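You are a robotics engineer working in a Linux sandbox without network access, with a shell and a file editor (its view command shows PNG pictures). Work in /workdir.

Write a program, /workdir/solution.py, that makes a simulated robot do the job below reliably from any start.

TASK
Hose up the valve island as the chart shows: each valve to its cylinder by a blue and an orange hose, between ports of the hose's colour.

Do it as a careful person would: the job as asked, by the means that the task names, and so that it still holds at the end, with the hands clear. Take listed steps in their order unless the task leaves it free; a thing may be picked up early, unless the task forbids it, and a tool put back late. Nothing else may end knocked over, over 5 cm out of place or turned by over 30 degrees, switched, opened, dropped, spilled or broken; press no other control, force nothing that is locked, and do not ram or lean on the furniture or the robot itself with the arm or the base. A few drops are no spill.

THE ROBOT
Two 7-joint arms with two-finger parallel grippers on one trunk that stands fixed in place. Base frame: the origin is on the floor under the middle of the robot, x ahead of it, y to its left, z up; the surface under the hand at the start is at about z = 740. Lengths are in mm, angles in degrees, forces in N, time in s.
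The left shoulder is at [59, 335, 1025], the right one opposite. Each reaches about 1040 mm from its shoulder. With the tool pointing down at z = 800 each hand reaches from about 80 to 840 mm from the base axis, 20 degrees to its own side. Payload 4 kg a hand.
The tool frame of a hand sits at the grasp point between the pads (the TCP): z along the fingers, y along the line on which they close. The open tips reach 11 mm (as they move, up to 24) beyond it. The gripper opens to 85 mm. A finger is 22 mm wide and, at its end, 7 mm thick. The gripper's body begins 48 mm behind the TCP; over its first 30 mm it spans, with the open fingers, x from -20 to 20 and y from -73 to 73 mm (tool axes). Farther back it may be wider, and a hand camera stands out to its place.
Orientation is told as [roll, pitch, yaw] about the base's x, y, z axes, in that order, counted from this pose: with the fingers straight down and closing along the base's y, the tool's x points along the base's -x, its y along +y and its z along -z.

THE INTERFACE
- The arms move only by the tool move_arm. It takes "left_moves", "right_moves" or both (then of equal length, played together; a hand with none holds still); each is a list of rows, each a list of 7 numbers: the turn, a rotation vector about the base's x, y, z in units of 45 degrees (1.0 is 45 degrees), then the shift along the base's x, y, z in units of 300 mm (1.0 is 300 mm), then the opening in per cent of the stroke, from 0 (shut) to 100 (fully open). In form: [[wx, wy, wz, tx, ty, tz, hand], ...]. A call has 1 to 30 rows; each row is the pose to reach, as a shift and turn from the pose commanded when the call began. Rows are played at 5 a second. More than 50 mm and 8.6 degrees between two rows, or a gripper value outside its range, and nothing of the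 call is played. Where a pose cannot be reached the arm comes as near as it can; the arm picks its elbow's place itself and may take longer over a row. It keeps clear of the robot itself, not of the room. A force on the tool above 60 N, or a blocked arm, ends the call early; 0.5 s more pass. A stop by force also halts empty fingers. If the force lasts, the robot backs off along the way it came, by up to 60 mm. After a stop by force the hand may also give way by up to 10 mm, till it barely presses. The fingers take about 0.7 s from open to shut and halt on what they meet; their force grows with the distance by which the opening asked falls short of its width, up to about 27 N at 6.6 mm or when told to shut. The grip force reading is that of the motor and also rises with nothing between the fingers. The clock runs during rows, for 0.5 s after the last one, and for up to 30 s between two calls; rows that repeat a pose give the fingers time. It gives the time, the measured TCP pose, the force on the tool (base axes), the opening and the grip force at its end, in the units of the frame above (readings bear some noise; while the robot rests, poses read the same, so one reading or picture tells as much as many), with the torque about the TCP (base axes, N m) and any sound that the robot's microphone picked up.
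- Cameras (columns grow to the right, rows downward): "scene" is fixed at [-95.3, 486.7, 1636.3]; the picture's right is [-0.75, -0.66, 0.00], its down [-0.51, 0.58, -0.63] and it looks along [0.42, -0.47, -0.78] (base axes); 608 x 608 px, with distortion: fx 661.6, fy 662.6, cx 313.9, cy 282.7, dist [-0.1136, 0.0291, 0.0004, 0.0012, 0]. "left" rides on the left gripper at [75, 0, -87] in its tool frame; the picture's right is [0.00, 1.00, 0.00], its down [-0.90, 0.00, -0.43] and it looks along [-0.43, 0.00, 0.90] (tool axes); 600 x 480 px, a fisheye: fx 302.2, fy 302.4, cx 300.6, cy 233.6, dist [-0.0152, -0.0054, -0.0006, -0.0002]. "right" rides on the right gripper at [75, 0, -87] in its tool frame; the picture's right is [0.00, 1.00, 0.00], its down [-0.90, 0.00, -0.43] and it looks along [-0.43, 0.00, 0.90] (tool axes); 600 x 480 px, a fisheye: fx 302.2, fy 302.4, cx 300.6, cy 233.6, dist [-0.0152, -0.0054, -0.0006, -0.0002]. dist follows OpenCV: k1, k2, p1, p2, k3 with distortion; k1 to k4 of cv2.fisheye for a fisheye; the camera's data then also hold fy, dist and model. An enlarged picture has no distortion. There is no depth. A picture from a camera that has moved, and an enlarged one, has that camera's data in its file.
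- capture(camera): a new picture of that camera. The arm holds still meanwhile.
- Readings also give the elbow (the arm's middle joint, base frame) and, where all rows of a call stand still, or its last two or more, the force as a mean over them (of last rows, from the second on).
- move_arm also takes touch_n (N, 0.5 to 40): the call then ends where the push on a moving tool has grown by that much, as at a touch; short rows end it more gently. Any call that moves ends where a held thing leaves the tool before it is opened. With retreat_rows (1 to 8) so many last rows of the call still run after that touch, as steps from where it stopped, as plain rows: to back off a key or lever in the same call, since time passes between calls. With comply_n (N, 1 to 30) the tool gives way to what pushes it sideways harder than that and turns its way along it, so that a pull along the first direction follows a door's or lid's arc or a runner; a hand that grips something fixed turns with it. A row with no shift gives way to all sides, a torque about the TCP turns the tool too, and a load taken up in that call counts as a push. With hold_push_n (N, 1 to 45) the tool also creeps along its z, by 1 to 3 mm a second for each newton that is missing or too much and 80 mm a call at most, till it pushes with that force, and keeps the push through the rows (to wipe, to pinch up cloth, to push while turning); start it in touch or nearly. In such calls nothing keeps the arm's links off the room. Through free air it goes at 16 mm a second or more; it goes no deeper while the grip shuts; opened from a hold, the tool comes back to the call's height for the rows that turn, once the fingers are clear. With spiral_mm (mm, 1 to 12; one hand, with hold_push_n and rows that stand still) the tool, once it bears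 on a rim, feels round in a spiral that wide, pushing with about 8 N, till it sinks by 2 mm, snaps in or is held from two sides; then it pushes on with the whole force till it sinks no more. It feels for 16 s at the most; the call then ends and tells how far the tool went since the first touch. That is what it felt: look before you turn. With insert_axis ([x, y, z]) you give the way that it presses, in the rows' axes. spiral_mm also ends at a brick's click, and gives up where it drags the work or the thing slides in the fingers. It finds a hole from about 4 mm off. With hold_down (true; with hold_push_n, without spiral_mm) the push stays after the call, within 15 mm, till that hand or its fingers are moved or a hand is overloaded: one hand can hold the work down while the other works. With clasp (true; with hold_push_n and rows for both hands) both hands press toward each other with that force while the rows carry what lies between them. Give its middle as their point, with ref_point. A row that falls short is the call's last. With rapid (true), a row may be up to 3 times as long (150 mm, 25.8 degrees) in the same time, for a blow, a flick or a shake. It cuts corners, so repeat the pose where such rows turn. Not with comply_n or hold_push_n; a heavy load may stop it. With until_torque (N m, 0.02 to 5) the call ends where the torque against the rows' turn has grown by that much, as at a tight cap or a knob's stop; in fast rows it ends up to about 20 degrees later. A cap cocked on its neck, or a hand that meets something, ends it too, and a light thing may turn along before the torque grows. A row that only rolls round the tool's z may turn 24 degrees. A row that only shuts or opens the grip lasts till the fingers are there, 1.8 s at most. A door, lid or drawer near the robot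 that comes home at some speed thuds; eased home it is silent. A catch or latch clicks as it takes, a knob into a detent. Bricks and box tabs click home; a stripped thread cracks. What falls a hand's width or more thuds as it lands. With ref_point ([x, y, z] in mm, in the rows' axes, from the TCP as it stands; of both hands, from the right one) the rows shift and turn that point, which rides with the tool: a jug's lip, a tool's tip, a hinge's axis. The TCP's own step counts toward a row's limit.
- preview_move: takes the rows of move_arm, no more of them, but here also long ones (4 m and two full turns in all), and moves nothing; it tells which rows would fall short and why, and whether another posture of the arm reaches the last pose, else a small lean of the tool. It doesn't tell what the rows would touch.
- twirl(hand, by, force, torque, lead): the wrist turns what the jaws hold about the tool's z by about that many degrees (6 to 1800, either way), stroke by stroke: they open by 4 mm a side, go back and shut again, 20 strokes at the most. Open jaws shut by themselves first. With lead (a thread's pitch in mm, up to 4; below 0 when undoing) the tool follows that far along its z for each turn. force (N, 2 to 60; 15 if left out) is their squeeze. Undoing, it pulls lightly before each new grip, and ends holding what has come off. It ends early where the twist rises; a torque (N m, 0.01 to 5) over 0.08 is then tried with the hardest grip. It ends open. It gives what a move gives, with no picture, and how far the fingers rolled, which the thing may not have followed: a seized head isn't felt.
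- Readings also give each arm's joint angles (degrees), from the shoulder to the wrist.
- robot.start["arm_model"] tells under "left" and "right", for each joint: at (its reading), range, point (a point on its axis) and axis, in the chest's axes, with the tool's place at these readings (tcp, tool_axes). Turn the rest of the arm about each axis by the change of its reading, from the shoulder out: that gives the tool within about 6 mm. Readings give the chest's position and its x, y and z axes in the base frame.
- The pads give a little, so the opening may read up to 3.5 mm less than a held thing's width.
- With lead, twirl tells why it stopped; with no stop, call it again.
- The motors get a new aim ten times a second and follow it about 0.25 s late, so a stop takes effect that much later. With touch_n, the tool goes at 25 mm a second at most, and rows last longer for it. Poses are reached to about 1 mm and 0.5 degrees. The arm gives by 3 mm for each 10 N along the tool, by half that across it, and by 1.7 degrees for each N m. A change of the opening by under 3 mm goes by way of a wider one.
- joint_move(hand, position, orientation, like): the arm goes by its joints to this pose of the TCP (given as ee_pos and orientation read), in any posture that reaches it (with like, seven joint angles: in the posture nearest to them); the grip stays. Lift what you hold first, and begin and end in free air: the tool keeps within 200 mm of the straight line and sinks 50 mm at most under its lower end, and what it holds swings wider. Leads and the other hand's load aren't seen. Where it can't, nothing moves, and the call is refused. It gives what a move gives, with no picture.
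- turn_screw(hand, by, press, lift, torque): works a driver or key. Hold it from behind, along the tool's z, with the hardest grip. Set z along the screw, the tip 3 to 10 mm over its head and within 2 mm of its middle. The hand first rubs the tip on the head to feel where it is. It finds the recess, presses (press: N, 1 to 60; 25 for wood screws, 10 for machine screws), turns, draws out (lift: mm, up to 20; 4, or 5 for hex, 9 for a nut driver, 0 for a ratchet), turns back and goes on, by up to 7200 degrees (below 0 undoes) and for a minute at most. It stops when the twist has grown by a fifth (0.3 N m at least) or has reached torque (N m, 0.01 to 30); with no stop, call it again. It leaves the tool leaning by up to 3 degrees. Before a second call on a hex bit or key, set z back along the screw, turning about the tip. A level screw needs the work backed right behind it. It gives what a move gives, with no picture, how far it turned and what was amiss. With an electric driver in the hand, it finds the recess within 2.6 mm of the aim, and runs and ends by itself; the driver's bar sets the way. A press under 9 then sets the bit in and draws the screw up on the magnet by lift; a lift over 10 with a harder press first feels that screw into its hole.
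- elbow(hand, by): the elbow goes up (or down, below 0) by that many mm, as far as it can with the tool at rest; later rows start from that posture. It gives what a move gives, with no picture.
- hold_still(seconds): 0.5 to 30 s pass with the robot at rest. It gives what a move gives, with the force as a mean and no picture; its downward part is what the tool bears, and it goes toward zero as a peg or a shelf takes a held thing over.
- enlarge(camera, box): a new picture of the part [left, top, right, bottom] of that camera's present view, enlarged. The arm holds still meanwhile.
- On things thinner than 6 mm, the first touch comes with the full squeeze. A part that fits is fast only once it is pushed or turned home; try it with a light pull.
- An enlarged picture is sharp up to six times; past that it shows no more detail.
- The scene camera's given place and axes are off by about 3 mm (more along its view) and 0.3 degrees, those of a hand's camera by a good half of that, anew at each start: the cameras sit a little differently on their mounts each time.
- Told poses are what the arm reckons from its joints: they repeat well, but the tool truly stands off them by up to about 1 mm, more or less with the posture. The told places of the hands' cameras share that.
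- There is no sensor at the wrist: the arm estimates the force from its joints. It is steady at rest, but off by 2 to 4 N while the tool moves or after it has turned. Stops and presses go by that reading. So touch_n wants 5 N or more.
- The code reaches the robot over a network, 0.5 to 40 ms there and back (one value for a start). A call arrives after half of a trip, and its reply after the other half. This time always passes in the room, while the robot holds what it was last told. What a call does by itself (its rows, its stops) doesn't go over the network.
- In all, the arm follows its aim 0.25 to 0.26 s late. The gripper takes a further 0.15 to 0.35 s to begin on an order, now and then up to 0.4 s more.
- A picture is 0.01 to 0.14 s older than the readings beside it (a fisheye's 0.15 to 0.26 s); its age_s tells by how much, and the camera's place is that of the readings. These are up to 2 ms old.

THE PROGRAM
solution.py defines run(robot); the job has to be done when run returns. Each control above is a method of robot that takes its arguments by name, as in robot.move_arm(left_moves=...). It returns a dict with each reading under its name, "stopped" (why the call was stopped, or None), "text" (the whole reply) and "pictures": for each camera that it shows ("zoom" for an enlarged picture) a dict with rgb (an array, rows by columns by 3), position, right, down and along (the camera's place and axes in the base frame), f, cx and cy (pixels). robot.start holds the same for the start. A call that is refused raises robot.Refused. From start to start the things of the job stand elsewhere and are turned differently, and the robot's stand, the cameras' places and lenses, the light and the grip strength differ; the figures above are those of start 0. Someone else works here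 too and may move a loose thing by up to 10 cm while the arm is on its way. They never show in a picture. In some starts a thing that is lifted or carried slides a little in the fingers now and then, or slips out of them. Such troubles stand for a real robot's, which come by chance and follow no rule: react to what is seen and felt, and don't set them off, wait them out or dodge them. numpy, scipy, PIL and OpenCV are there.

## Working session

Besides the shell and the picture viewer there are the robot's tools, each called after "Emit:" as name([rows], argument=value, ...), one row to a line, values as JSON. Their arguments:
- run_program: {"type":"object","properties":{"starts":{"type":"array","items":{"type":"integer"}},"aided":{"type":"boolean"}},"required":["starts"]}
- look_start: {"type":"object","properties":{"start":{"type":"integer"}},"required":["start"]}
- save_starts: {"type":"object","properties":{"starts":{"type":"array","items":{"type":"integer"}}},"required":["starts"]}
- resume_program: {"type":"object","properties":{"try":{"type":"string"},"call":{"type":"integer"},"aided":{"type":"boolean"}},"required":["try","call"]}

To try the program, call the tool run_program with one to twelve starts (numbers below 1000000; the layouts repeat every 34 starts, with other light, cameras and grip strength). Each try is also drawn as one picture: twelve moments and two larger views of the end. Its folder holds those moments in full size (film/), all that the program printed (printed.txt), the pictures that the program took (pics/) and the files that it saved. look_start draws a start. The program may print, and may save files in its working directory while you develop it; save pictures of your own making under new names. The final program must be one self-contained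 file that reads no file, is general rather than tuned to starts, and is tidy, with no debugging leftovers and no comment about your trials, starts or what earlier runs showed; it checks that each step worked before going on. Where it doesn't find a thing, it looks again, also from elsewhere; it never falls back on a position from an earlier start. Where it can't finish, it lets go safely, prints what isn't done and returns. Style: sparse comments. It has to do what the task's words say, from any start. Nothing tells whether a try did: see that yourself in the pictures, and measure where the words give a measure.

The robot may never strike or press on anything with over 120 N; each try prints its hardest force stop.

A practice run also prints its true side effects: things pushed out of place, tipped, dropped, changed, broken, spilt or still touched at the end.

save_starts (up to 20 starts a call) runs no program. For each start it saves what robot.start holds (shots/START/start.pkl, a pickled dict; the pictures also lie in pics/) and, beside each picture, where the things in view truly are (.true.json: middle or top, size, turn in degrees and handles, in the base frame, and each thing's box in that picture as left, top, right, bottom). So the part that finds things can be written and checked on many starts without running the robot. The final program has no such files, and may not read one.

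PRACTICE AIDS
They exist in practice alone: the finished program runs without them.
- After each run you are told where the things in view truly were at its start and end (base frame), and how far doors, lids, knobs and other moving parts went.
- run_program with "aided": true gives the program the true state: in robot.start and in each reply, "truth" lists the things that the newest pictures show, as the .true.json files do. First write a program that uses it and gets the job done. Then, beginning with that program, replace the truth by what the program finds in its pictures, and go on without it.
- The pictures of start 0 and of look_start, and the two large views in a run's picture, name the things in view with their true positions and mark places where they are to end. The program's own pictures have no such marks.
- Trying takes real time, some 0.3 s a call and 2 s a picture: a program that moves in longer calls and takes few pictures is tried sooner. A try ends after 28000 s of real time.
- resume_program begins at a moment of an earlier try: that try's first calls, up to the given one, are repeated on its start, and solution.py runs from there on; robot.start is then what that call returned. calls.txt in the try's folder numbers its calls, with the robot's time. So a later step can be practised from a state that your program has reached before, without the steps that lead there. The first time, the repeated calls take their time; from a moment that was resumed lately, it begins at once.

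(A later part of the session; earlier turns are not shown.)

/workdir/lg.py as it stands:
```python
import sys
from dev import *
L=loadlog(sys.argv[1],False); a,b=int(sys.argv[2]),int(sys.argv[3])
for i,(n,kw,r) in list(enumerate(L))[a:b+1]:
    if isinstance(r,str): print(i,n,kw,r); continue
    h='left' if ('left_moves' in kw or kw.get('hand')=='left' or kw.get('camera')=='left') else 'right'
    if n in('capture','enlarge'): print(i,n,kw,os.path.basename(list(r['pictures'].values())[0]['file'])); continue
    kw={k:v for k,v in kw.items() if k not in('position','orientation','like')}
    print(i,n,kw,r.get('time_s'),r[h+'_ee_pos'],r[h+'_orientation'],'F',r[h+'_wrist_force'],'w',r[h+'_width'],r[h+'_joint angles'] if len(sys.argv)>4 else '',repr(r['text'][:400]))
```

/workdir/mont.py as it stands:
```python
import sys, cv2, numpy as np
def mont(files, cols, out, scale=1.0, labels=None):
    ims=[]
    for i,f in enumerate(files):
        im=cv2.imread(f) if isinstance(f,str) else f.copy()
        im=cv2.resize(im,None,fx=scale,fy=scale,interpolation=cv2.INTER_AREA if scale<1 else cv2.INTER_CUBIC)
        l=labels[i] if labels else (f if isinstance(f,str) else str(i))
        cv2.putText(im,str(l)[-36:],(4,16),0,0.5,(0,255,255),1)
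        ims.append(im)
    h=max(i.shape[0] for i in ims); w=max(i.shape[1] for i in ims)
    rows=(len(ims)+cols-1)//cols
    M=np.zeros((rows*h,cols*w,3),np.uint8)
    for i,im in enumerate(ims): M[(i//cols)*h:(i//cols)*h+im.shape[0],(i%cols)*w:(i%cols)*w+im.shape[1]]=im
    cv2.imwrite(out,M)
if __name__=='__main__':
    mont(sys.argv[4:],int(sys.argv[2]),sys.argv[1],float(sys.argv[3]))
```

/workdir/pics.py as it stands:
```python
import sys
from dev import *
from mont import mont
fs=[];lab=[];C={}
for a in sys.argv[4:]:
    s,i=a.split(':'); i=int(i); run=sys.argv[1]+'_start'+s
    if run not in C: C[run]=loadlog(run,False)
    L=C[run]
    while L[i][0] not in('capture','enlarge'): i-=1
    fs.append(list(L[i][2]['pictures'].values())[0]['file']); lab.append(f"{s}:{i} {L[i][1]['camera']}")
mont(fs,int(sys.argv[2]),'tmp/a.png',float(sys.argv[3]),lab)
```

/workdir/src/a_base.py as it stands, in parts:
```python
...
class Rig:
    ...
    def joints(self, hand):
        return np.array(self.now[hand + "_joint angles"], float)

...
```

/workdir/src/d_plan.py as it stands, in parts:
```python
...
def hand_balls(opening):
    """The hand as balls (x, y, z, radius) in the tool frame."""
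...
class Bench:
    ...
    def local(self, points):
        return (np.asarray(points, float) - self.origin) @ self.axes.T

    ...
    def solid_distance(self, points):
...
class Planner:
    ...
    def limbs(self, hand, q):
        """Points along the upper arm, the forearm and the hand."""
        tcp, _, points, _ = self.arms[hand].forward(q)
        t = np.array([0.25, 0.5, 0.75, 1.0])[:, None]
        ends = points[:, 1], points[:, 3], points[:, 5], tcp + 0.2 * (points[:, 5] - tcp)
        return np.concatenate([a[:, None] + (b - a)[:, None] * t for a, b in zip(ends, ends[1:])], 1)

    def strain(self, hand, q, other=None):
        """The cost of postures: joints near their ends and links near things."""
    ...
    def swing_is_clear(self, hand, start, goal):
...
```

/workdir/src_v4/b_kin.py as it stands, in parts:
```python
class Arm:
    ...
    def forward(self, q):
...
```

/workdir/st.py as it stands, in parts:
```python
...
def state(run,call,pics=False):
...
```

Emit:
run_program(starts=[1,2,3,5,7,9])

```text
start 1: the program ran to its end; ended at 84 s after 35 calls; force stops 0; side effects: none; picture: runs/019_start1/film.png
truly, at the start (base frame, mm): blue air hose middle [414.0, 192.0, 743.0]; blue hose plug middle [398.0, 8.0, 747.0], turned -3.0 degrees; blue hose plug middle [420.0, 377.0, 747.0], turned -3.0 degrees; blue air hose middle [519.0, 254.0, 743.0]; blue hose plug middle [477.0, 76.0, 747.0], turned -7.0 degrees; blue hose plug middle [541.0, 436.0, 747.0], turned -1.0 degrees; blue air hose middle [544.0, 179.0, 744.0]; blue hose plug middle [538.0, 1.0, 747.0], turned -16.0 degrees; blue hose plug middle [493.0, 353.0, 747.0], turned 14.0 degrees; orange air hose middle [395.0, -265.0, 743.0]; orange hose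 plug middle [382.0, -81.0, 747.0], turned 2.0 degrees; orange hose plug middle [396.0, -449.0, 747.0], turned 2.0 degrees; orange air hose middle [456.0, -244.0, 743.0]; orange hose plug middle [445.0, -60.0, 747.0], turned 1.0 degrees; orange hose plug middle [455.0, -429.0, 747.0], turned 2.0 degrees; orange air hose middle [531.0, -335.0, 743.0]
truly, at the end (base frame, mm): blue air hose middle [414.0, 192.0, 743.0]; blue hose plug middle [398.0, 8.0, 747.0], turned -3.0 degrees; blue hose plug middle [420.0, 377.0, 747.0], turned -3.0 degrees; blue air hose middle [519.0, 254.0, 743.0]; blue hose plug middle [477.0, 76.0, 747.0], turned -7.0 degrees; blue hose plug middle [541.0, 436.0, 747.0], turned -1.0 degrees; blue air hose middle [544.0, 179.0, 744.0]; blue hose plug middle [538.0, 1.0, 747.0], turned -16.0 degrees; blue hose plug middle [493.0, 353.0, 747.0], turned 14.0 degrees; orange air hose middle [395.0, -265.0, 743.0]; orange hose plug middle [382.0, -81.0, 747.0], turned 2.0 degrees; orange hose plug middle [396.0, -449.0, 747.0], turned 2.0 degrees; orange air hose middle [456.0, -244.0, 743.0]; orange hose plug middle [445.0, -60.0, 747.0], turned 1.0 degrees; orange hose plug middle [455.0, -429.0, 747.0], turned 2.0 degrees; orange air hose middle [531.0, -335.0, 743.0]
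Not done: dev stop
The blue hose between ports 3 and 6 from the left has not been laid.
The blue hose between ports 2 and 5 from the left has not been laid.
The blue hose between ports 4 and 1 from the left has not been laid.
The orange hose between ports 3 and 6 from the left has not been laid.
The orange hose between ports 2 and 5 from the left has not been laid.
The orange hose between ports 4 and 1 from the left has not been laid.

start 2: the program ran to its end; ended at 61 s after 25 calls; force stops 0; side effects: none; picture: runs/019_start2/film.png
truly, at the start (base frame, mm): blue air hose middle [426.0, 158.0, 743.0]; blue hose plug middle [398.0, -25.0, 747.0], turned -7.0 degrees; blue hose plug middle [443.0, 342.0, 747.0], turned -7.0 degrees; blue air hose middle [454.0, 50.0, 743.0]; blue hose plug middle [458.0, -135.0, 747.0], turned 3.0 degrees; blue hose plug middle [449.0, 235.0, 747.0], turned -3.0 degrees; blue air hose middle [557.0, 101.0, 743.0]; blue hose plug middle [544.0, -83.0, 747.0], turned -2.0 degrees; blue hose plug middle [559.0, 285.0, 747.0], turned -2.0 degrees; orange air hose middle [403.0, -372.0, 743.0]; orange hose plug middle [421.0, -189.0, 747.0], turned -7.0 degrees; orange hose plug middle [374.0, -554.0, 747.0], turned -7.0 degrees; orange air hose middle [552.0, -428.0, 745.0]; orange hose plug middle [465.0, -265.0, 747.0], turned 20.0 degrees; orange hose plug middle [666.0, -571.0, 747.0], turned 52.0 degrees; orange air hose middle [530.0, -364.0, 743.0]
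truly, at the end (base frame, mm): blue air hose middle [426.0, 158.0, 743.0]; blue hose plug middle [398.0, -25.0, 747.0], turned -7.0 degrees; blue hose plug middle [443.0, 342.0, 747.0], turned -7.0 degrees; blue air hose middle [454.0, 50.0, 743.0]; blue hose plug middle [458.0, -135.0, 747.0], turned 3.0 degrees; blue hose plug middle [449.0, 235.0, 747.0], turned -3.0 degrees; blue air hose middle [557.0, 101.0, 743.0]; blue hose plug middle [544.0, -83.0, 747.0], turned -2.0 degrees; blue hose plug middle [559.0, 285.0, 747.0], turned -2.0 degrees; orange air hose middle [403.0, -372.0, 743.0]; orange hose plug middle [421.0, -189.0, 747.0], turned -7.0 degrees; orange hose plug middle [374.0, -554.0, 747.0], turned -7.0 degrees; orange air hose middle [552.0, -428.0, 745.0]; orange hose plug middle [465.0, -265.0, 747.0], turned 20.0 degrees; orange hose plug middle [666.0, -571.0, 747.0], turned 52.0 degrees; orange air hose middle [530.0, -364.0, 743.0]
Not done: the idle arm cannot be taken out of the way
No hose has been laid.

start 3: the program ran to its end; ended at 89 s after 35 calls; force stops 0; side effects: none; picture: runs/019_start3/film.png
truly, at the start (base frame, mm): blue air hose middle [354.0, 196.0, 743.0]; blue hose plug middle [348.0, 12.0, 747.0], turned 0.0 degrees; blue hose plug middle [349.0, 381.0, 747.0], turned 0.0 degrees; blue air hose middle [417.0, 174.0, 743.0]; blue hose plug middle [418.0, -10.0, 747.0], turned 2.0 degrees; blue hose plug middle [404.0, 358.0, 747.0], turned 2.0 degrees; blue air hose middle [475.0, 227.0, 743.0]; blue hose plug middle [491.0, 43.0, 747.0], turned 7.0 degrees; blue hose plug middle [448.0, 410.0, 747.0], turned 7.0 degrees; orange air hose middle [386.0, -374.0, 743.0]; orange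 hose plug middle [350.0, -193.0, 747.0], turned 9.0 degrees; orange hose plug middle [410.0, -557.0, 747.0], turned 9.0 degrees; orange air hose middle [422.0, -311.0, 743.0]; orange hose plug middle [406.0, -127.0, 747.0], turned 3.0 degrees; orange hose plug middle [427.0, -496.0, 747.0], turned 3.0 degrees; orange air hose middle [481.0, -247.0, 743.0]
truly, at the end (base frame, mm): blue air hose middle [354.0, 196.0, 743.0]; blue hose plug middle [348.0, 12.0, 747.0], turned 0.0 degrees; blue hose plug middle [349.0, 381.0, 747.0], turned 0.0 degrees; blue air hose middle [417.0, 174.0, 743.0]; blue hose plug middle [418.0, -10.0, 747.0], turned 2.0 degrees; blue hose plug middle [404.0, 358.0, 747.0], turned 2.0 degrees; blue air hose middle [475.0, 227.0, 743.0]; blue hose plug middle [491.0, 43.0, 747.0], turned 7.0 degrees; blue hose plug middle [448.0, 410.0, 747.0], turned 7.0 degrees; orange air hose middle [386.0, -374.0, 743.0]; orange hose plug middle [350.0, -193.0, 747.0], turned 9.0 degrees; orange hose plug middle [410.0, -557.0, 747.0], turned 9.0 degrees; orange air hose middle [422.0, -311.0, 743.0]; orange hose plug middle [406.0, -127.0, 747.0], turned 3.0 degrees; orange hose plug middle [427.0, -496.0, 747.0], turned 3.0 degrees; orange air hose middle [481.0, -247.0, 743.0]
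Not done: dev stop
The blue hose between ports 3 and 6 from the left has not been laid.
The blue hose between ports 2 and 5 from the left has not been laid.
The blue hose between ports 4 and 1 from the left has not been laid.
The orange hose between ports 3 and 6 from the left has not been laid.
The orange hose between ports 2 and 5 from the left has not been laid.
The orange hose between ports 4 and 1 from the left has not been laid.

start 5: the program ran to its end; ended at 87 s after 35 calls; force stops 0; side effects: none; picture: runs/019_start5/film.png
truly, at the start (base frame, mm): blue air hose middle [359.0, 215.0, 743.0]; blue hose plug middle [361.0, 31.0, 747.0], turned 3.0 degrees; blue hose plug middle [345.0, 400.0, 747.0], turned 2.0 degrees; blue air hose middle [430.0, 159.0, 743.0]; blue hose plug middle [430.0, -25.0, 747.0], turned 2.0 degrees; blue hose plug middle [419.0, 344.0, 747.0], turned 2.0 degrees; blue air hose middle [505.0, 176.0, 743.0]; blue hose plug middle [477.0, -7.0, 747.0], turned -7.0 degrees; blue hose plug middle [530.0, 359.0, 747.0], turned -8.0 degrees; orange air hose middle [354.0, -198.0, 743.0]; orange hose plug middle [318.0, -17.0, 747.0], turned 9.0 degrees; orange hose plug middle [379.0, -381.0, 747.0], turned 9.0 degrees; orange air hose middle [413.0, -326.0, 743.0]; orange hose plug middle [425.0, -141.0, 747.0], turned -5.0 degrees; orange hose plug middle [390.0, -509.0, 747.0], turned -5.0 degrees; orange air hose middle [504.0, -296.0, 743.0]
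truly, at the end (base frame, mm): blue air hose middle [359.0, 215.0, 743.0]; blue hose plug middle [361.0, 31.0, 747.0], turned 3.0 degrees; blue hose plug middle [345.0, 400.0, 747.0], turned 2.0 degrees; blue air hose middle [430.0, 159.0, 743.0]; blue hose plug middle [430.0, -25.0, 747.0], turned 2.0 degrees; blue hose plug middle [419.0, 344.0, 747.0], turned 2.0 degrees; blue air hose middle [505.0, 176.0, 743.0]; blue hose plug middle [477.0, -7.0, 747.0], turned -7.0 degrees; blue hose plug middle [530.0, 359.0, 747.0], turned -8.0 degrees; orange air hose middle [354.0, -198.0, 743.0]; orange hose plug middle [318.0, -17.0, 747.0], turned 9.0 degrees; orange hose plug middle [379.0, -381.0, 747.0], turned 9.0 degrees; orange air hose middle [413.0, -326.0, 743.0]; orange hose plug middle [425.0, -141.0, 747.0], turned -5.0 degrees; orange hose plug middle [390.0, -509.0, 747.0], turned -5.0 degrees; orange air hose middle [504.0, -296.0, 743.0]
Not done: dev stop
The blue hose between ports 3 and 6 from the left has not been laid.
The blue hose between ports 2 and 5 from the left has not been laid.
The blue hose between ports 4 and 1 from the left has not been laid.
The orange hose between ports 3 and 6 from the left has not been laid.
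The orange hose between ports 2 and 5 from the left has not been laid.
The orange hose between ports 4 and 1 from the left has not been laid.

start 7: the program ran to its end; ended at 107 s after 42 calls; force stops 0; side effects: none; picture: runs/019_start7/film.png
truly, at the start (base frame, mm): blue air hose middle [331.0, 252.0, 743.0]; blue hose plug middle [319.0, 68.0, 747.0], turned -2.0 degrees; blue hose plug middle [331.0, 436.0, 747.0], turned -2.0 degrees; blue air hose middle [271.0, 57.0, 743.0]; blue hose plug middle [263.0, -127.0, 747.0], turned 0.0 degrees; blue hose plug middle [267.0, 242.0, 747.0], turned -1.0 degrees; blue air hose middle [431.0, 163.0, 743.0]; blue hose plug middle [394.0, -18.0, 747.0], turned -10.0 degrees; blue hose plug middle [457.0, 346.0, 747.0], turned -10.0 degrees; orange air hose middle [434.0, -340.0, 743.0]; orange hose plug middle [390.0, -161.0, 747.0], turned 12.0 degrees; orange hose plug middle [467.0, -522.0, 747.0], turned 12.0 degrees; orange air hose middle [331.0, -289.0, 743.0]; orange hose plug middle [319.0, -104.0, 747.0], turned 2.0 degrees; orange hose plug middle [331.0, -473.0, 747.0], turned 2.0 degrees; orange air hose middle [370.0, -229.0, 743.0]
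truly, at the end (base frame, mm): blue air hose middle [331.0, 252.0, 743.0]; blue hose plug middle [319.0, 68.0, 747.0], turned -2.0 degrees; blue hose plug middle [331.0, 436.0, 747.0], turned -2.0 degrees; blue air hose middle [271.0, 57.0, 743.0]; blue hose plug middle [263.0, -127.0, 747.0], turned 0.0 degrees; blue hose plug middle [267.0, 242.0, 747.0], turned -1.0 degrees; blue air hose middle [431.0, 163.0, 743.0]; blue hose plug middle [394.0, -18.0, 747.0], turned -10.0 degrees; blue hose plug middle [457.0, 346.0, 747.0], turned -10.0 degrees; orange air hose middle [434.0, -340.0, 743.0]; orange hose plug middle [390.0, -161.0, 747.0], turned 12.0 degrees; orange hose plug middle [467.0, -522.0, 747.0], turned 12.0 degrees; orange air hose middle [331.0, -289.0, 743.0]; orange hose plug middle [319.0, -104.0, 747.0], turned 2.0 degrees; orange hose plug middle [331.0, -473.0, 747.0], turned 2.0 degrees; orange air hose middle [370.0, -229.0, 743.0]
Not done: dev stop
The blue hose between ports 3 and 6 from the left has not been laid.
The blue hose between ports 2 and 5 from the left has not been laid.
The blue hose between ports 4 and 1 from the left has not been laid.
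The orange hose between ports 3 and 6 from the left has not been laid.
The orange hose between ports 2 and 5 from the left has not been laid.
The orange hose between ports 4 and 1 from the left has not been laid.

start 9: the program ran to its end; ended at 88 s after 35 calls; force stops 0; side effects: none; picture: runs/019_start9/film.png
truly, at the start (base frame, mm): blue air hose middle [395.0, 212.0, 743.0]; blue hose plug middle [367.0, 30.0, 747.0], turned -7.0 degrees; blue hose plug middle [412.0, 396.0, 747.0], turned -7.0 degrees; blue air hose middle [475.0, 113.0, 743.0]; blue hose plug middle [424.0, -64.0, 747.0], turned -15.0 degrees; blue hose plug middle [516.0, 293.0, 747.0], turned -15.0 degrees; blue air hose middle [407.0, 131.0, 743.0]; blue hose plug middle [375.0, -51.0, 747.0], turned -8.0 degrees; blue hose plug middle [427.0, 315.0, 747.0], turned -8.0 degrees; orange air hose middle [329.0, -286.0, 743.0]; orange hose plug middle [316.0, -102.0, 747.0], turned 2.0 degrees; orange hose plug middle [330.0, -471.0, 747.0], turned 2.0 degrees; orange air hose middle [379.0, -313.0, 743.0]; orange hose plug middle [367.0, -128.0, 747.0], turned 2.0 degrees; orange hose plug middle [380.0, -497.0, 747.0], turned 2.0 degrees; orange air hose middle [484.0, -206.0, 743.0]
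truly, at the end (base frame, mm): blue air hose middle [395.0, 212.0, 743.0]; blue hose plug middle [367.0, 30.0, 747.0], turned -7.0 degrees; blue hose plug middle [412.0, 396.0, 747.0], turned -7.0 degrees; blue air hose middle [475.0, 113.0, 743.0]; blue hose plug middle [424.0, -64.0, 747.0], turned -15.0 degrees; blue hose plug middle [516.0, 293.0, 747.0], turned -15.0 degrees; blue air hose middle [407.0, 131.0, 743.0]; blue hose plug middle [375.0, -51.0, 747.0], turned -8.0 degrees; blue hose plug middle [427.0, 315.0, 747.0], turned -8.0 degrees; orange air hose middle [329.0, -286.0, 743.0]; orange hose plug middle [316.0, -102.0, 747.0], turned 2.0 degrees; orange hose plug middle [330.0, -471.0, 747.0], turned 2.0 degrees; orange air hose middle [379.0, -313.0, 743.0]; orange hose plug middle [367.0, -128.0, 747.0], turned 2.0 degrees; orange hose plug middle [380.0, -497.0, 747.0], turned 2.0 degrees; orange air hose middle [484.0, -206.0, 743.0]
Not done: dev stop
The blue hose between ports 3 and 6 from the left has not been laid.
The blue hose between ports 2 and 5 from the left has not been laid.
The blue hose between ports 4 and 1 from the left has not been laid.
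The orange hose between ports 3 and 6 from the left has not been laid.
The orange hose between ports 2 and 5 from the left has not been laid.
The orange hose between ports 4 and 1 from the left has not been laid.
```

```bash
cd /workdir; for s in 1 2 7; do cut -c1-420 runs/019_start$s/dbg.txt; done; python3 lg.py 019_start2 1 30 j | cut -c1-330
```

```text
[19 48s] calibration 0.06 [0.2 0.2 0.2] [3 4 8 8 8 8 8 8 7 8 4 5]
[19 48s] bench [620.1 -49.6   0. ] 740.07 [3 4 8 8 8 8 8 8 7 8 4 5]
[32 71s] lines right 0 [[[[279.0, 175.0, 945.0], [294.0, 52.0, 943.0]], [[249.0, 175.0, 884.0], [260.0, 50.0, 883.0]], [[215.0, 173.0, 823.0], [225.0, 47.0, 824.0]]], [[[272.0, 178.0, 922.0], [281.0, 51.0, 923.0]], [[237.0, 175.0, 862.0], [247.0, 48.0, 862.0]], [[203.0, 173.0, 802.0], [213.0, 46.0, 803.0]]]]
[34 73s] chart [[41, 98, 67, 68, 40, 45], [71, 57, 52, 51, 98, 69], [40, 60, 98, 73, 40, 45], [60, 41, 46, 45, 38, 97], [41, 71, 74, 97, 40, 44], [96, 42, 40, 42, 39, 48]]
[34 73s] chart [[41, 98, 67, 67, 41, 46], [71, 56, 51, 50, 98, 70], [41, 61, 97, 74, 40, 45], [60, 43, 48, 47, 39, 95], [42, 70, 74, 98, 41, 44], [97, 44, 42, 44, 37, 48]]
[34 73s] hoses [[(2, 'blue'), (5, 'blue')], [(1, 'blue'), (4, 'blue')], [(3, 'blue'), (0, 'blue')], [(2, 'orange'), (5, 'orange')], [(1, 'orange'), (4, 'orange')], [(3, 'orange'), (0, 'orange')]]
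[34 73s] Traceback (most recent call last):
  File "solution.py", line 1803, in run
    job.work()
    ~~~~~~~~^^
  File "solution.py", line 1775, in work
    self.lay_hose(ports)
    ~~~~~~~~~~~~~^^^^^^^
  File "solution.py", line 1841, in _stop
    def _stop(self, ports): raise GiveUp("dev stop")
                            ^^^^^^^^^^^^^^^^^^^^^^^^
<run_path>.GiveUp: dev stop

[21 52s] calibration 0.05 [0.4 0.3 0.2] [4 5 8 8 8 8 8 8 7 7 6 5]
[21 52s] bench [ 619.9 -149.6    0. ] 739.84 [4 5 8 8 8 8 8 8 7 7 6 5]
[25 61s] Traceback (most recent call last):
  File "solution.py", line 1803, in run
    job.work()
    ~~~~~~~~^^
  File "solution.py", line 1771, in work
    self.read_chart()
    ~~~~~~~~~~~~~~~^^
  File "solution.py", line 1291, in read_chart
    labels = port_labels(self.views_of_ports(), bench)
                         ~~~~~~~~~~~~~~~~~~~^^
  File "solution.py", line 1286, in views_of_ports
    return [view for half in halves for view in self.two_views(half[[0, -1]].mean((0, 1)), self.bench.ahead, 160.0)]
                                                ~~~~~~~~~~~~~~^^^^^^^^^^^^^^^^^^^^^^^^^^^^^^^^^^^^^^^^^^^^^^^^^^^^^
  File "solution.py", line 1268, in two_views
    self.use(hand)
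    ~~~~~~~~^^^^^^
  File "solution.py", line 1229, in use
    raise GiveUp("the idle arm cannot be taken out of the way")
<run_path>.GiveUp: the idle arm cannot be taken out of the way

[19 51s] calibration 0.05 [0.3 0.3 0.2] [3 4 8 8 8 8 8 8 7 8 5 6]
[19 51s] bench [519.7 -50.1   0. ] 740.33 [3 4 8 8 8 8 8 8 7 8 5 6]
[32 73s] lines right 0 [[[[321.0, 95.0, 943.0], [327.0, -30.0, 943.0]], [[288.0, 94.0, 883.0], [293.0, -32.0, 883.0]], [[253.0, 93.0, 824.0], [260.0, -33.0, 822.0]]], [[[311.0, 95.0, 922.0], [315.0, -31.0, 922.0]], [[276.0, 93.0, 862.0], [281.0, -32.0, 862.0]], [[241.0, 92.0, 803.0], [247.0, -33.0, 802.0]]]]
[34 75s] chart [[40, 98, 68, 71, 38, 47], [61, 70, 61, 59, 92, 64], [40, 61, 97, 74, 37, 45], [74, 70, 59, 64, 73, 71], [66, 58, 60, 61, 69, 66], [71, 64, 60, 60, 74, 70]]
[34 75s] chart [[39, 98, 70, 71, 38, 45], [72, 65, 64, 66, 74, 73], [40, 60, 98, 75, 36, 44], [83, 64, 55, 56, 83, 81], [57, 64, 59, 62, 68, 69], [59, 70, 69, 62, 69, 58]]
[39 92s] lines left 0 [[[[325.0, 94.0, 942.0], [330.0, -33.0, 942.0]], [[291.0, 92.0, 882.0], [296.0, -34.0, 882.0]], [[256.0, 91.0, 822.0], [262.0, -36.0, 821.0]]], [[[312.0, 93.0, 922.0], [317.0, -33.0, 922.0]], [[278.0, 92.0, 862.0], [282.0, -35.0, 862.0]], [[243.0, 91.0, 802.0], [249.0, -36.0, 802.0]]]]
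[41 94s] chart [[39, 98, 69, 70, 38, 45], [69, 56, 50, 51, 97, 70], [40, 62, 97, 75, 36, 44], [62, 48, 54, 49, 30, 96], [39, 70, 74, 97, 35, 44], [96, 46, 47, 50, 32, 45]]
[41 94s] chart [[39, 98, 69, 70, 37, 46], [69, 56, 49, 51, 98, 70], [40, 63, 97, 75, 36, 45], [61, 49, 54, 50, 30, 95], [39, 69, 73, 97, 35, 43], [95, 45, 49, 51, 33, 46]]
[41 94s] hoses [[(2, 'blue'), (5, 'blue')], [(1, 'blue'), (4, 'blue')], [(3, 'blue'), (0, 'blue')], [(2, 'orange'), (5, 'orange')], [(1, 'orange'), (4, 'orange')], [(3, 'orange'), (0, 'orange')]]
[41 94s] Traceback (most recent call last):
  File "solution.py", line 1803, in run
    job.work()
    ~~~~~~~~^^
  File "solution.py", line 1775, in work
    self.lay_hose(ports)
    ~~~~~~~~~~~~~^^^^^^^
  File "solution.py", line 1841, in _stop
    def _stop(self, ports): raise GiveUp("dev stop")
                            ^^^^^^^^^^^^^^^^^^^^^^^^
<run_path>.GiveUp: dev stop

1 joint_move {'hand': 'left'} 8.2 [300.3, 409.9, 1219.8] [-0.2, 0.0, -180.0] F [1.0, 1.0, -0.1] w 85.2 [-12.9, -6.9, 4.6, 80.9, 0.7, 105.9, 17.6] ''
2 move_arm {'right_moves': 6} 10.0 [540.4, -128.7, 1145.8] [-0.2, -9.8, 0.0] F [-1.1, -1.9, 1.2] w 85.2 [-2.3, 30.9, -56.0, 59.4, 32.7, 94.0, 136.6] "right joints allow a turn about the tool's z of: [330.0, -50.0]"
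3 capture {'camera': 'right'} 004_right.png
4 move_arm {'right_moves': 21} 16.7 [552.3, -312.0, 911.3] [4.1, 18.9, -148.9] F [-1.8, -0.3, 2.8] w 85.2 [-17.3, 24.3, -20.2, 108.7, 4.1, 30.0, 27.2] "right joints allow a turn about the tool's z of: [260.0, -200.0]"
5 capture {'camera': 'right'} 007_right.png
6 move_arm {'right_moves': 7} 18.6 [536.2, -343.2, 877.7] [22.5, 38.6, -109.6] F [-2.0, -0.8, 2.8] w 85.2 [-64.4, 46.2, -58.2, 125.1, 14.4, 1.5, 72.9] "right joints allow a turn about the tool's z of: [360.0, -170.0]"
7 capture {'camera': 'right'} 009_right.png
8 move_arm {'right_moves': 15} 22.3 [529.6, -246.4, 924.6] [-38.7, 2.6, 144.0] F [0.4, 0.7, 1.3] w 85.2 [-42.6, 29.3, -43.0, 118.6, -37.6, 21.1, 5.5] "right joints allow a turn about the tool's z of: [210.0, -270.0]"
9 capture {'camera': 'right'} 012_right.png
10 move_arm {'right_moves': 19} 26.7 [593.5, -208.5, 956.6] [-4.8, -28.0, 0.4] F [0.1, -1.6, -0.1] w 85.2 [-16.5, 34.0, -56.3, 102.2, -115.8, -51.5, -70.3] "right joints allow a turn about the tool's z of: [150.0, -250.0]"
11 capture {'camera': 'right'} 014_right.png
12 joint_move {'hand': 'right'} 35.9 [300.1, -410.1, 1219.9] [-0.2, -0.1, -180.0] F [-1.4, -0.8, 2.8] w 85.2 [-2.4, -7.2, 13.4, 80.9, 1.5, 106.2, 16.2] ''
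13 move_arm {'left_moves': 16} 39.7 [542.5, -87.5, 911.3] [2.7, 19.7, -179.2] F [-2.2, 0.2, -0.6] w 85.2 [38.7, 41.7, -14.9, 75.9, 29.6, 51.6, -65.2] "left joints allow a turn about the tool's z of: [260.0, -170.0]"
14 capture {'camera': 'left'} 018_left.png
15 move_arm {'left_moves': 14} 43.5 [562.2, -13.6, 893.1] [-35.3, 23.2, 78.2] F [-0.1, 0.7, -1.2] w 85.2 [50.2, 33.8, 27.3, 113.1, 71.5, -21.3, -16.5] "left joints allow a turn about the tool's z of: [210.0, -330.0]"
16 capture {'camera': 'left'} 021_left.png
17 move_arm {'left_moves': 20} 48.1 [578.1, -133.2, 955.8] [14.8, -30.3, -83.6] F [-2.2, -1.0, -3.2] w 85.2 [56.0, 39.5, 32.9, 81.6, 128.1, -41.3, 78.2] "left joints allow a turn about the tool's z of: [130.0, -260.0]"
18 move_arm {'left_moves': 3} 49.2 [579.2, -138.3, 959.2] [18.8, -27.3, -92.2] F [-1.1, -0.2, -1.4] w 85.2 [56.0, 39.9, 32.4, 79.6, 131.0, -42.2, 82.9] "left joints allow a turn about the tool's z of: [120.0, -270.0]"
19 capture {'camera': 'left'} 025_left.png
20 move_arm {'left_moves': 13} 52.5 [591.9, -156.3, 957.2] [4.7, -28.2, -0.7] F [0.3, 1.4, -1.6] w 85.2 [75.0, 63.7, 73.7, 50.2, 137.6, -72.3, -29.5] "left joints allow a turn about the tool's z of: [220.0, -150.0]"
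21 capture {'camera': 'left'} 027_left.png
22 move_arm {'left_moves': 7} 57.4 [619.0, -25.4, 1062.7] [-7.7, -6.8, 29.3] F [-1.6, 0.9, -0.7] w 85.2 [51.6, 52.3, 68.5, 38.1, 128.5, -97.4, -43.6] "left joints allow a turn about the tool's z of: [230.0, -130.0]"
23 enlarge {'camera': 'left', 'box': [175, 11, 424, 260]} 030_zoom.png
24 move_arm {'left_moves': 14} 60.8 [622.5, -2.6, 1045.9] [2.9, 6.1, 120.7] F [-1.1, -1.0, -1.4] w 85.2 [42.2, 56.5, 70.3, 30.1, 116.8, -107.6, -134.9] "left joints allow a turn about the tool's z of: [310.0, -40.0]"
25 enlarge {'camera': 'left', 'box': [171, 9, 429, 267]} 032_zoom.png
```

View /workdir/runs/019_start2/film.png

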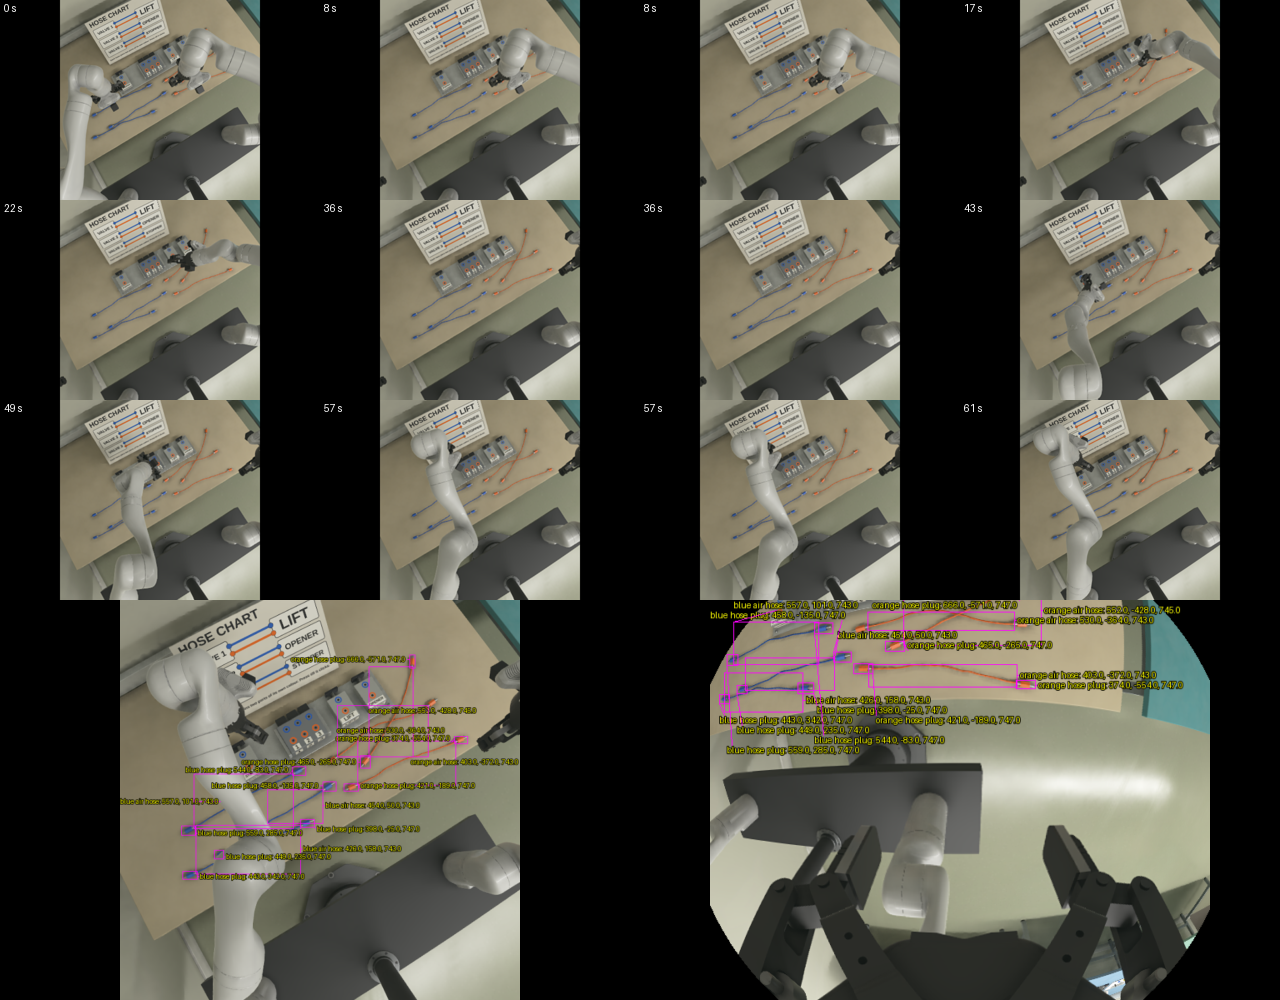

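```bash
cd /workdir && cat > t43.py <<'E'
from st import *
job,L,V=state('019_start2',25); P=job.plan; b=job.bench; hand='left'
q0=job.rig.joints(hand); goal=P.parked[hand]; print(q0,goal)
q=q0+np.linspace(0,1,13)[:,None]*(goal-q0); tcp,tool,_,_=P.arms[hand].forward(q)
balls=hand_balls(85); c=tcp[:,None]+np.einsum("kij,bj->kbi",tool,balls[:,:3])
print(np.column_stack([b.local(tcp),(b.solid_distance(c)-balls[:,3]).min(1),b.solid_distance(P.limbs(hand,q)).min(1),P.strain(hand,q)]))
t=time.time()
vias=q0+np.array(list(itertools.product((0,1),repeat=7)))*(goal-q0)
cost=P.strain(hand,vias)
ok=[i for i in np.argsort(cost) if np.isfinite(cost[i]) and P.swing_is_clear(hand,q0,vias[i]) and P.swing_is_clear(hand,vias[i],goal)]
print(len(ok),time.time()-t)
for i in ok[:8]: print(vias[i],cost[i],P.arms[hand].forward(vias[i][None])[0])
E
python3 t43.py; grep -l REFUSED runs/01[2-9]*/dbg.txt; grep -h REFUSED runs/01[2-9]*/dbg.txt | cut -c1-260 | sed 's/^\[[0-9 s]*\]//' | sort | uniq -c | sort -rn | head
```

```text
calibration 0.05517783075178319 [0.4  0.29 0.18] [4 5 8 8 8 8 8 8 7 7 6 5]
[  42.2   56.5   70.3   30.1  116.8 -107.6 -134.9] [-13.64  -6.83   4.16  80.8    0.52 106.01  17.92]
[[   2.45  147.17 1045.55  160.38  234.84    1.39]
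 [  88.3   119.62 1117.71  118.39  201.35    0.  ]
 [ 166.28  131.04 1230.92  179.77  241.64    0.  ]
 [ 223.77  196.96 1359.5   176.76  263.31    0.  ]
 [ 249.98  313.71 1471.63  162.6   246.39    0.  ]
 [ 240.62  460.04 1540.66  185.96  259.15    0.  ]
 [ 199.23  605.01 1553.65  140.66  211.44    0.  ]
 [ 134.64  718.42 1514.39   34.98  115.08    0.  ]
 [  56.51  779.7  1440.29  -22.23   62.24    0.  ]
 [ -28.66  782.55 1355.27  -26.1    57.96    0.  ]
 [-118.99  734.5  1281.73   18.32   96.14    0.  ]
 [-215.83  652.92 1234.74   90.09  162.83    0.  ]
 [-320.49  559.13 1220.    163.12  240.72    0.71]]
49 0.3451523780822754
[  42.2    56.5    70.3    30.1     0.52  106.01 -134.9 ] 0.7147138753513599 [[ 646.27  282.35 1171.33]]
[ 42.2   56.5   70.3   30.1    0.52 106.01  17.92] 0.7147138753513599 [[ 646.28  282.37 1171.35]]
[ 42.2   56.5   70.3   80.8    0.52 106.01  17.92] 0.7147138753513599 [[ 381.28  397.31 1030.17]]
[  42.2    56.5    70.3    80.8     0.52  106.01 -134.9 ] 0.7147138753513599 [[ 381.28  397.29 1030.15]]
[  42.2    56.5     4.16   80.8   116.8   106.01 -134.9 ] 0.7147138753513599 [[ 687.29  137.48 1195.4 ]]
[ 42.2   56.5    4.16  30.1    0.52 106.01  17.92] 0.7147138753513599 [[521.22 -50.09 973.95]]
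[  42.2    56.5     4.16   30.1     0.52  106.01 -134.9 ] 0.7147138753513599 [[521.19 -50.1  973.95]]
[  42.2    56.5     4.16   30.1   116.8   106.01 -134.9 ] 0.7147138753513599 [[ 653.06  148.41 1419.62]]
runs/015_start35/dbg.txt
runs/015_start46/dbg.txt
runs/018_start47/dbg.txt
runs/018_start51/dbg.txt
      5     REFUSED joint_move it found no way there; nothing moved
```

```bash
cd /workdir && python3 pics.py 019 4 0.75 7:30 7:32 7:34 7:41 1:23 1:27 1:34 9:34; grep -h "chart" runs/019_start{3,5,9}/dbg.txt | cut -c1-200
```

```text
[34 75s] chart [[46, 97, 70, 71, 37, 46], [71, 56, 50, 50, 97, 67], [46, 64, 97, 75, 37, 45], [60, 36, 32, 36, 41, 95], [47, 70, 74, 97, 39, 44], [93, 45, 44, 42, 38, 48]]
[34 75s] chart [[47, 98, 70, 70, 39, 46], [72, 56, 49, 50, 96, 68], [46, 62, 97, 73, 39, 45], [60, 41, 44, 45, 37, 94], [46, 70, 76, 97, 38, 44], [92, 44, 43, 41, 37, 48]]
[34 75s] chart [[41, 97, 68, 67, 42, 45], [70, 56, 48, 48, 97, 69], [42, 61, 97, 73, 43, 47], [60, 50, 55, 52, 40, 96], [42, 69, 75, 97, 44, 44], [93, 46, 51, 53, 43, 49]]
[34 75s] chart [[41, 98, 67, 68, 43, 45], [69, 56, 46, 47, 96, 69], [41, 61, 97, 74, 45, 46], [60, 50, 56, 53, 40, 95], [42, 69, 74, 97, 43, 44], [93, 47, 51, 53, 42, 50]]
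[34 76s] chart [[44, 97, 70, 69, 44, 45], [73, 56, 52, 51, 96, 67], [43, 63, 96, 74, 45, 45], [60, 42, 44, 45, 45, 94], [42, 68, 74, 96, 45, 44], [97, 43, 47, 47, 43, 48]]
[34 76s] chart [[44, 97, 69, 71, 44, 45], [73, 56, 51, 50, 97, 67], [42, 62, 96, 73, 45, 45], [59, 43, 46, 46, 47, 94], [42, 68, 75, 96, 46, 45], [96, 42, 36, 41, 44, 48]]
```

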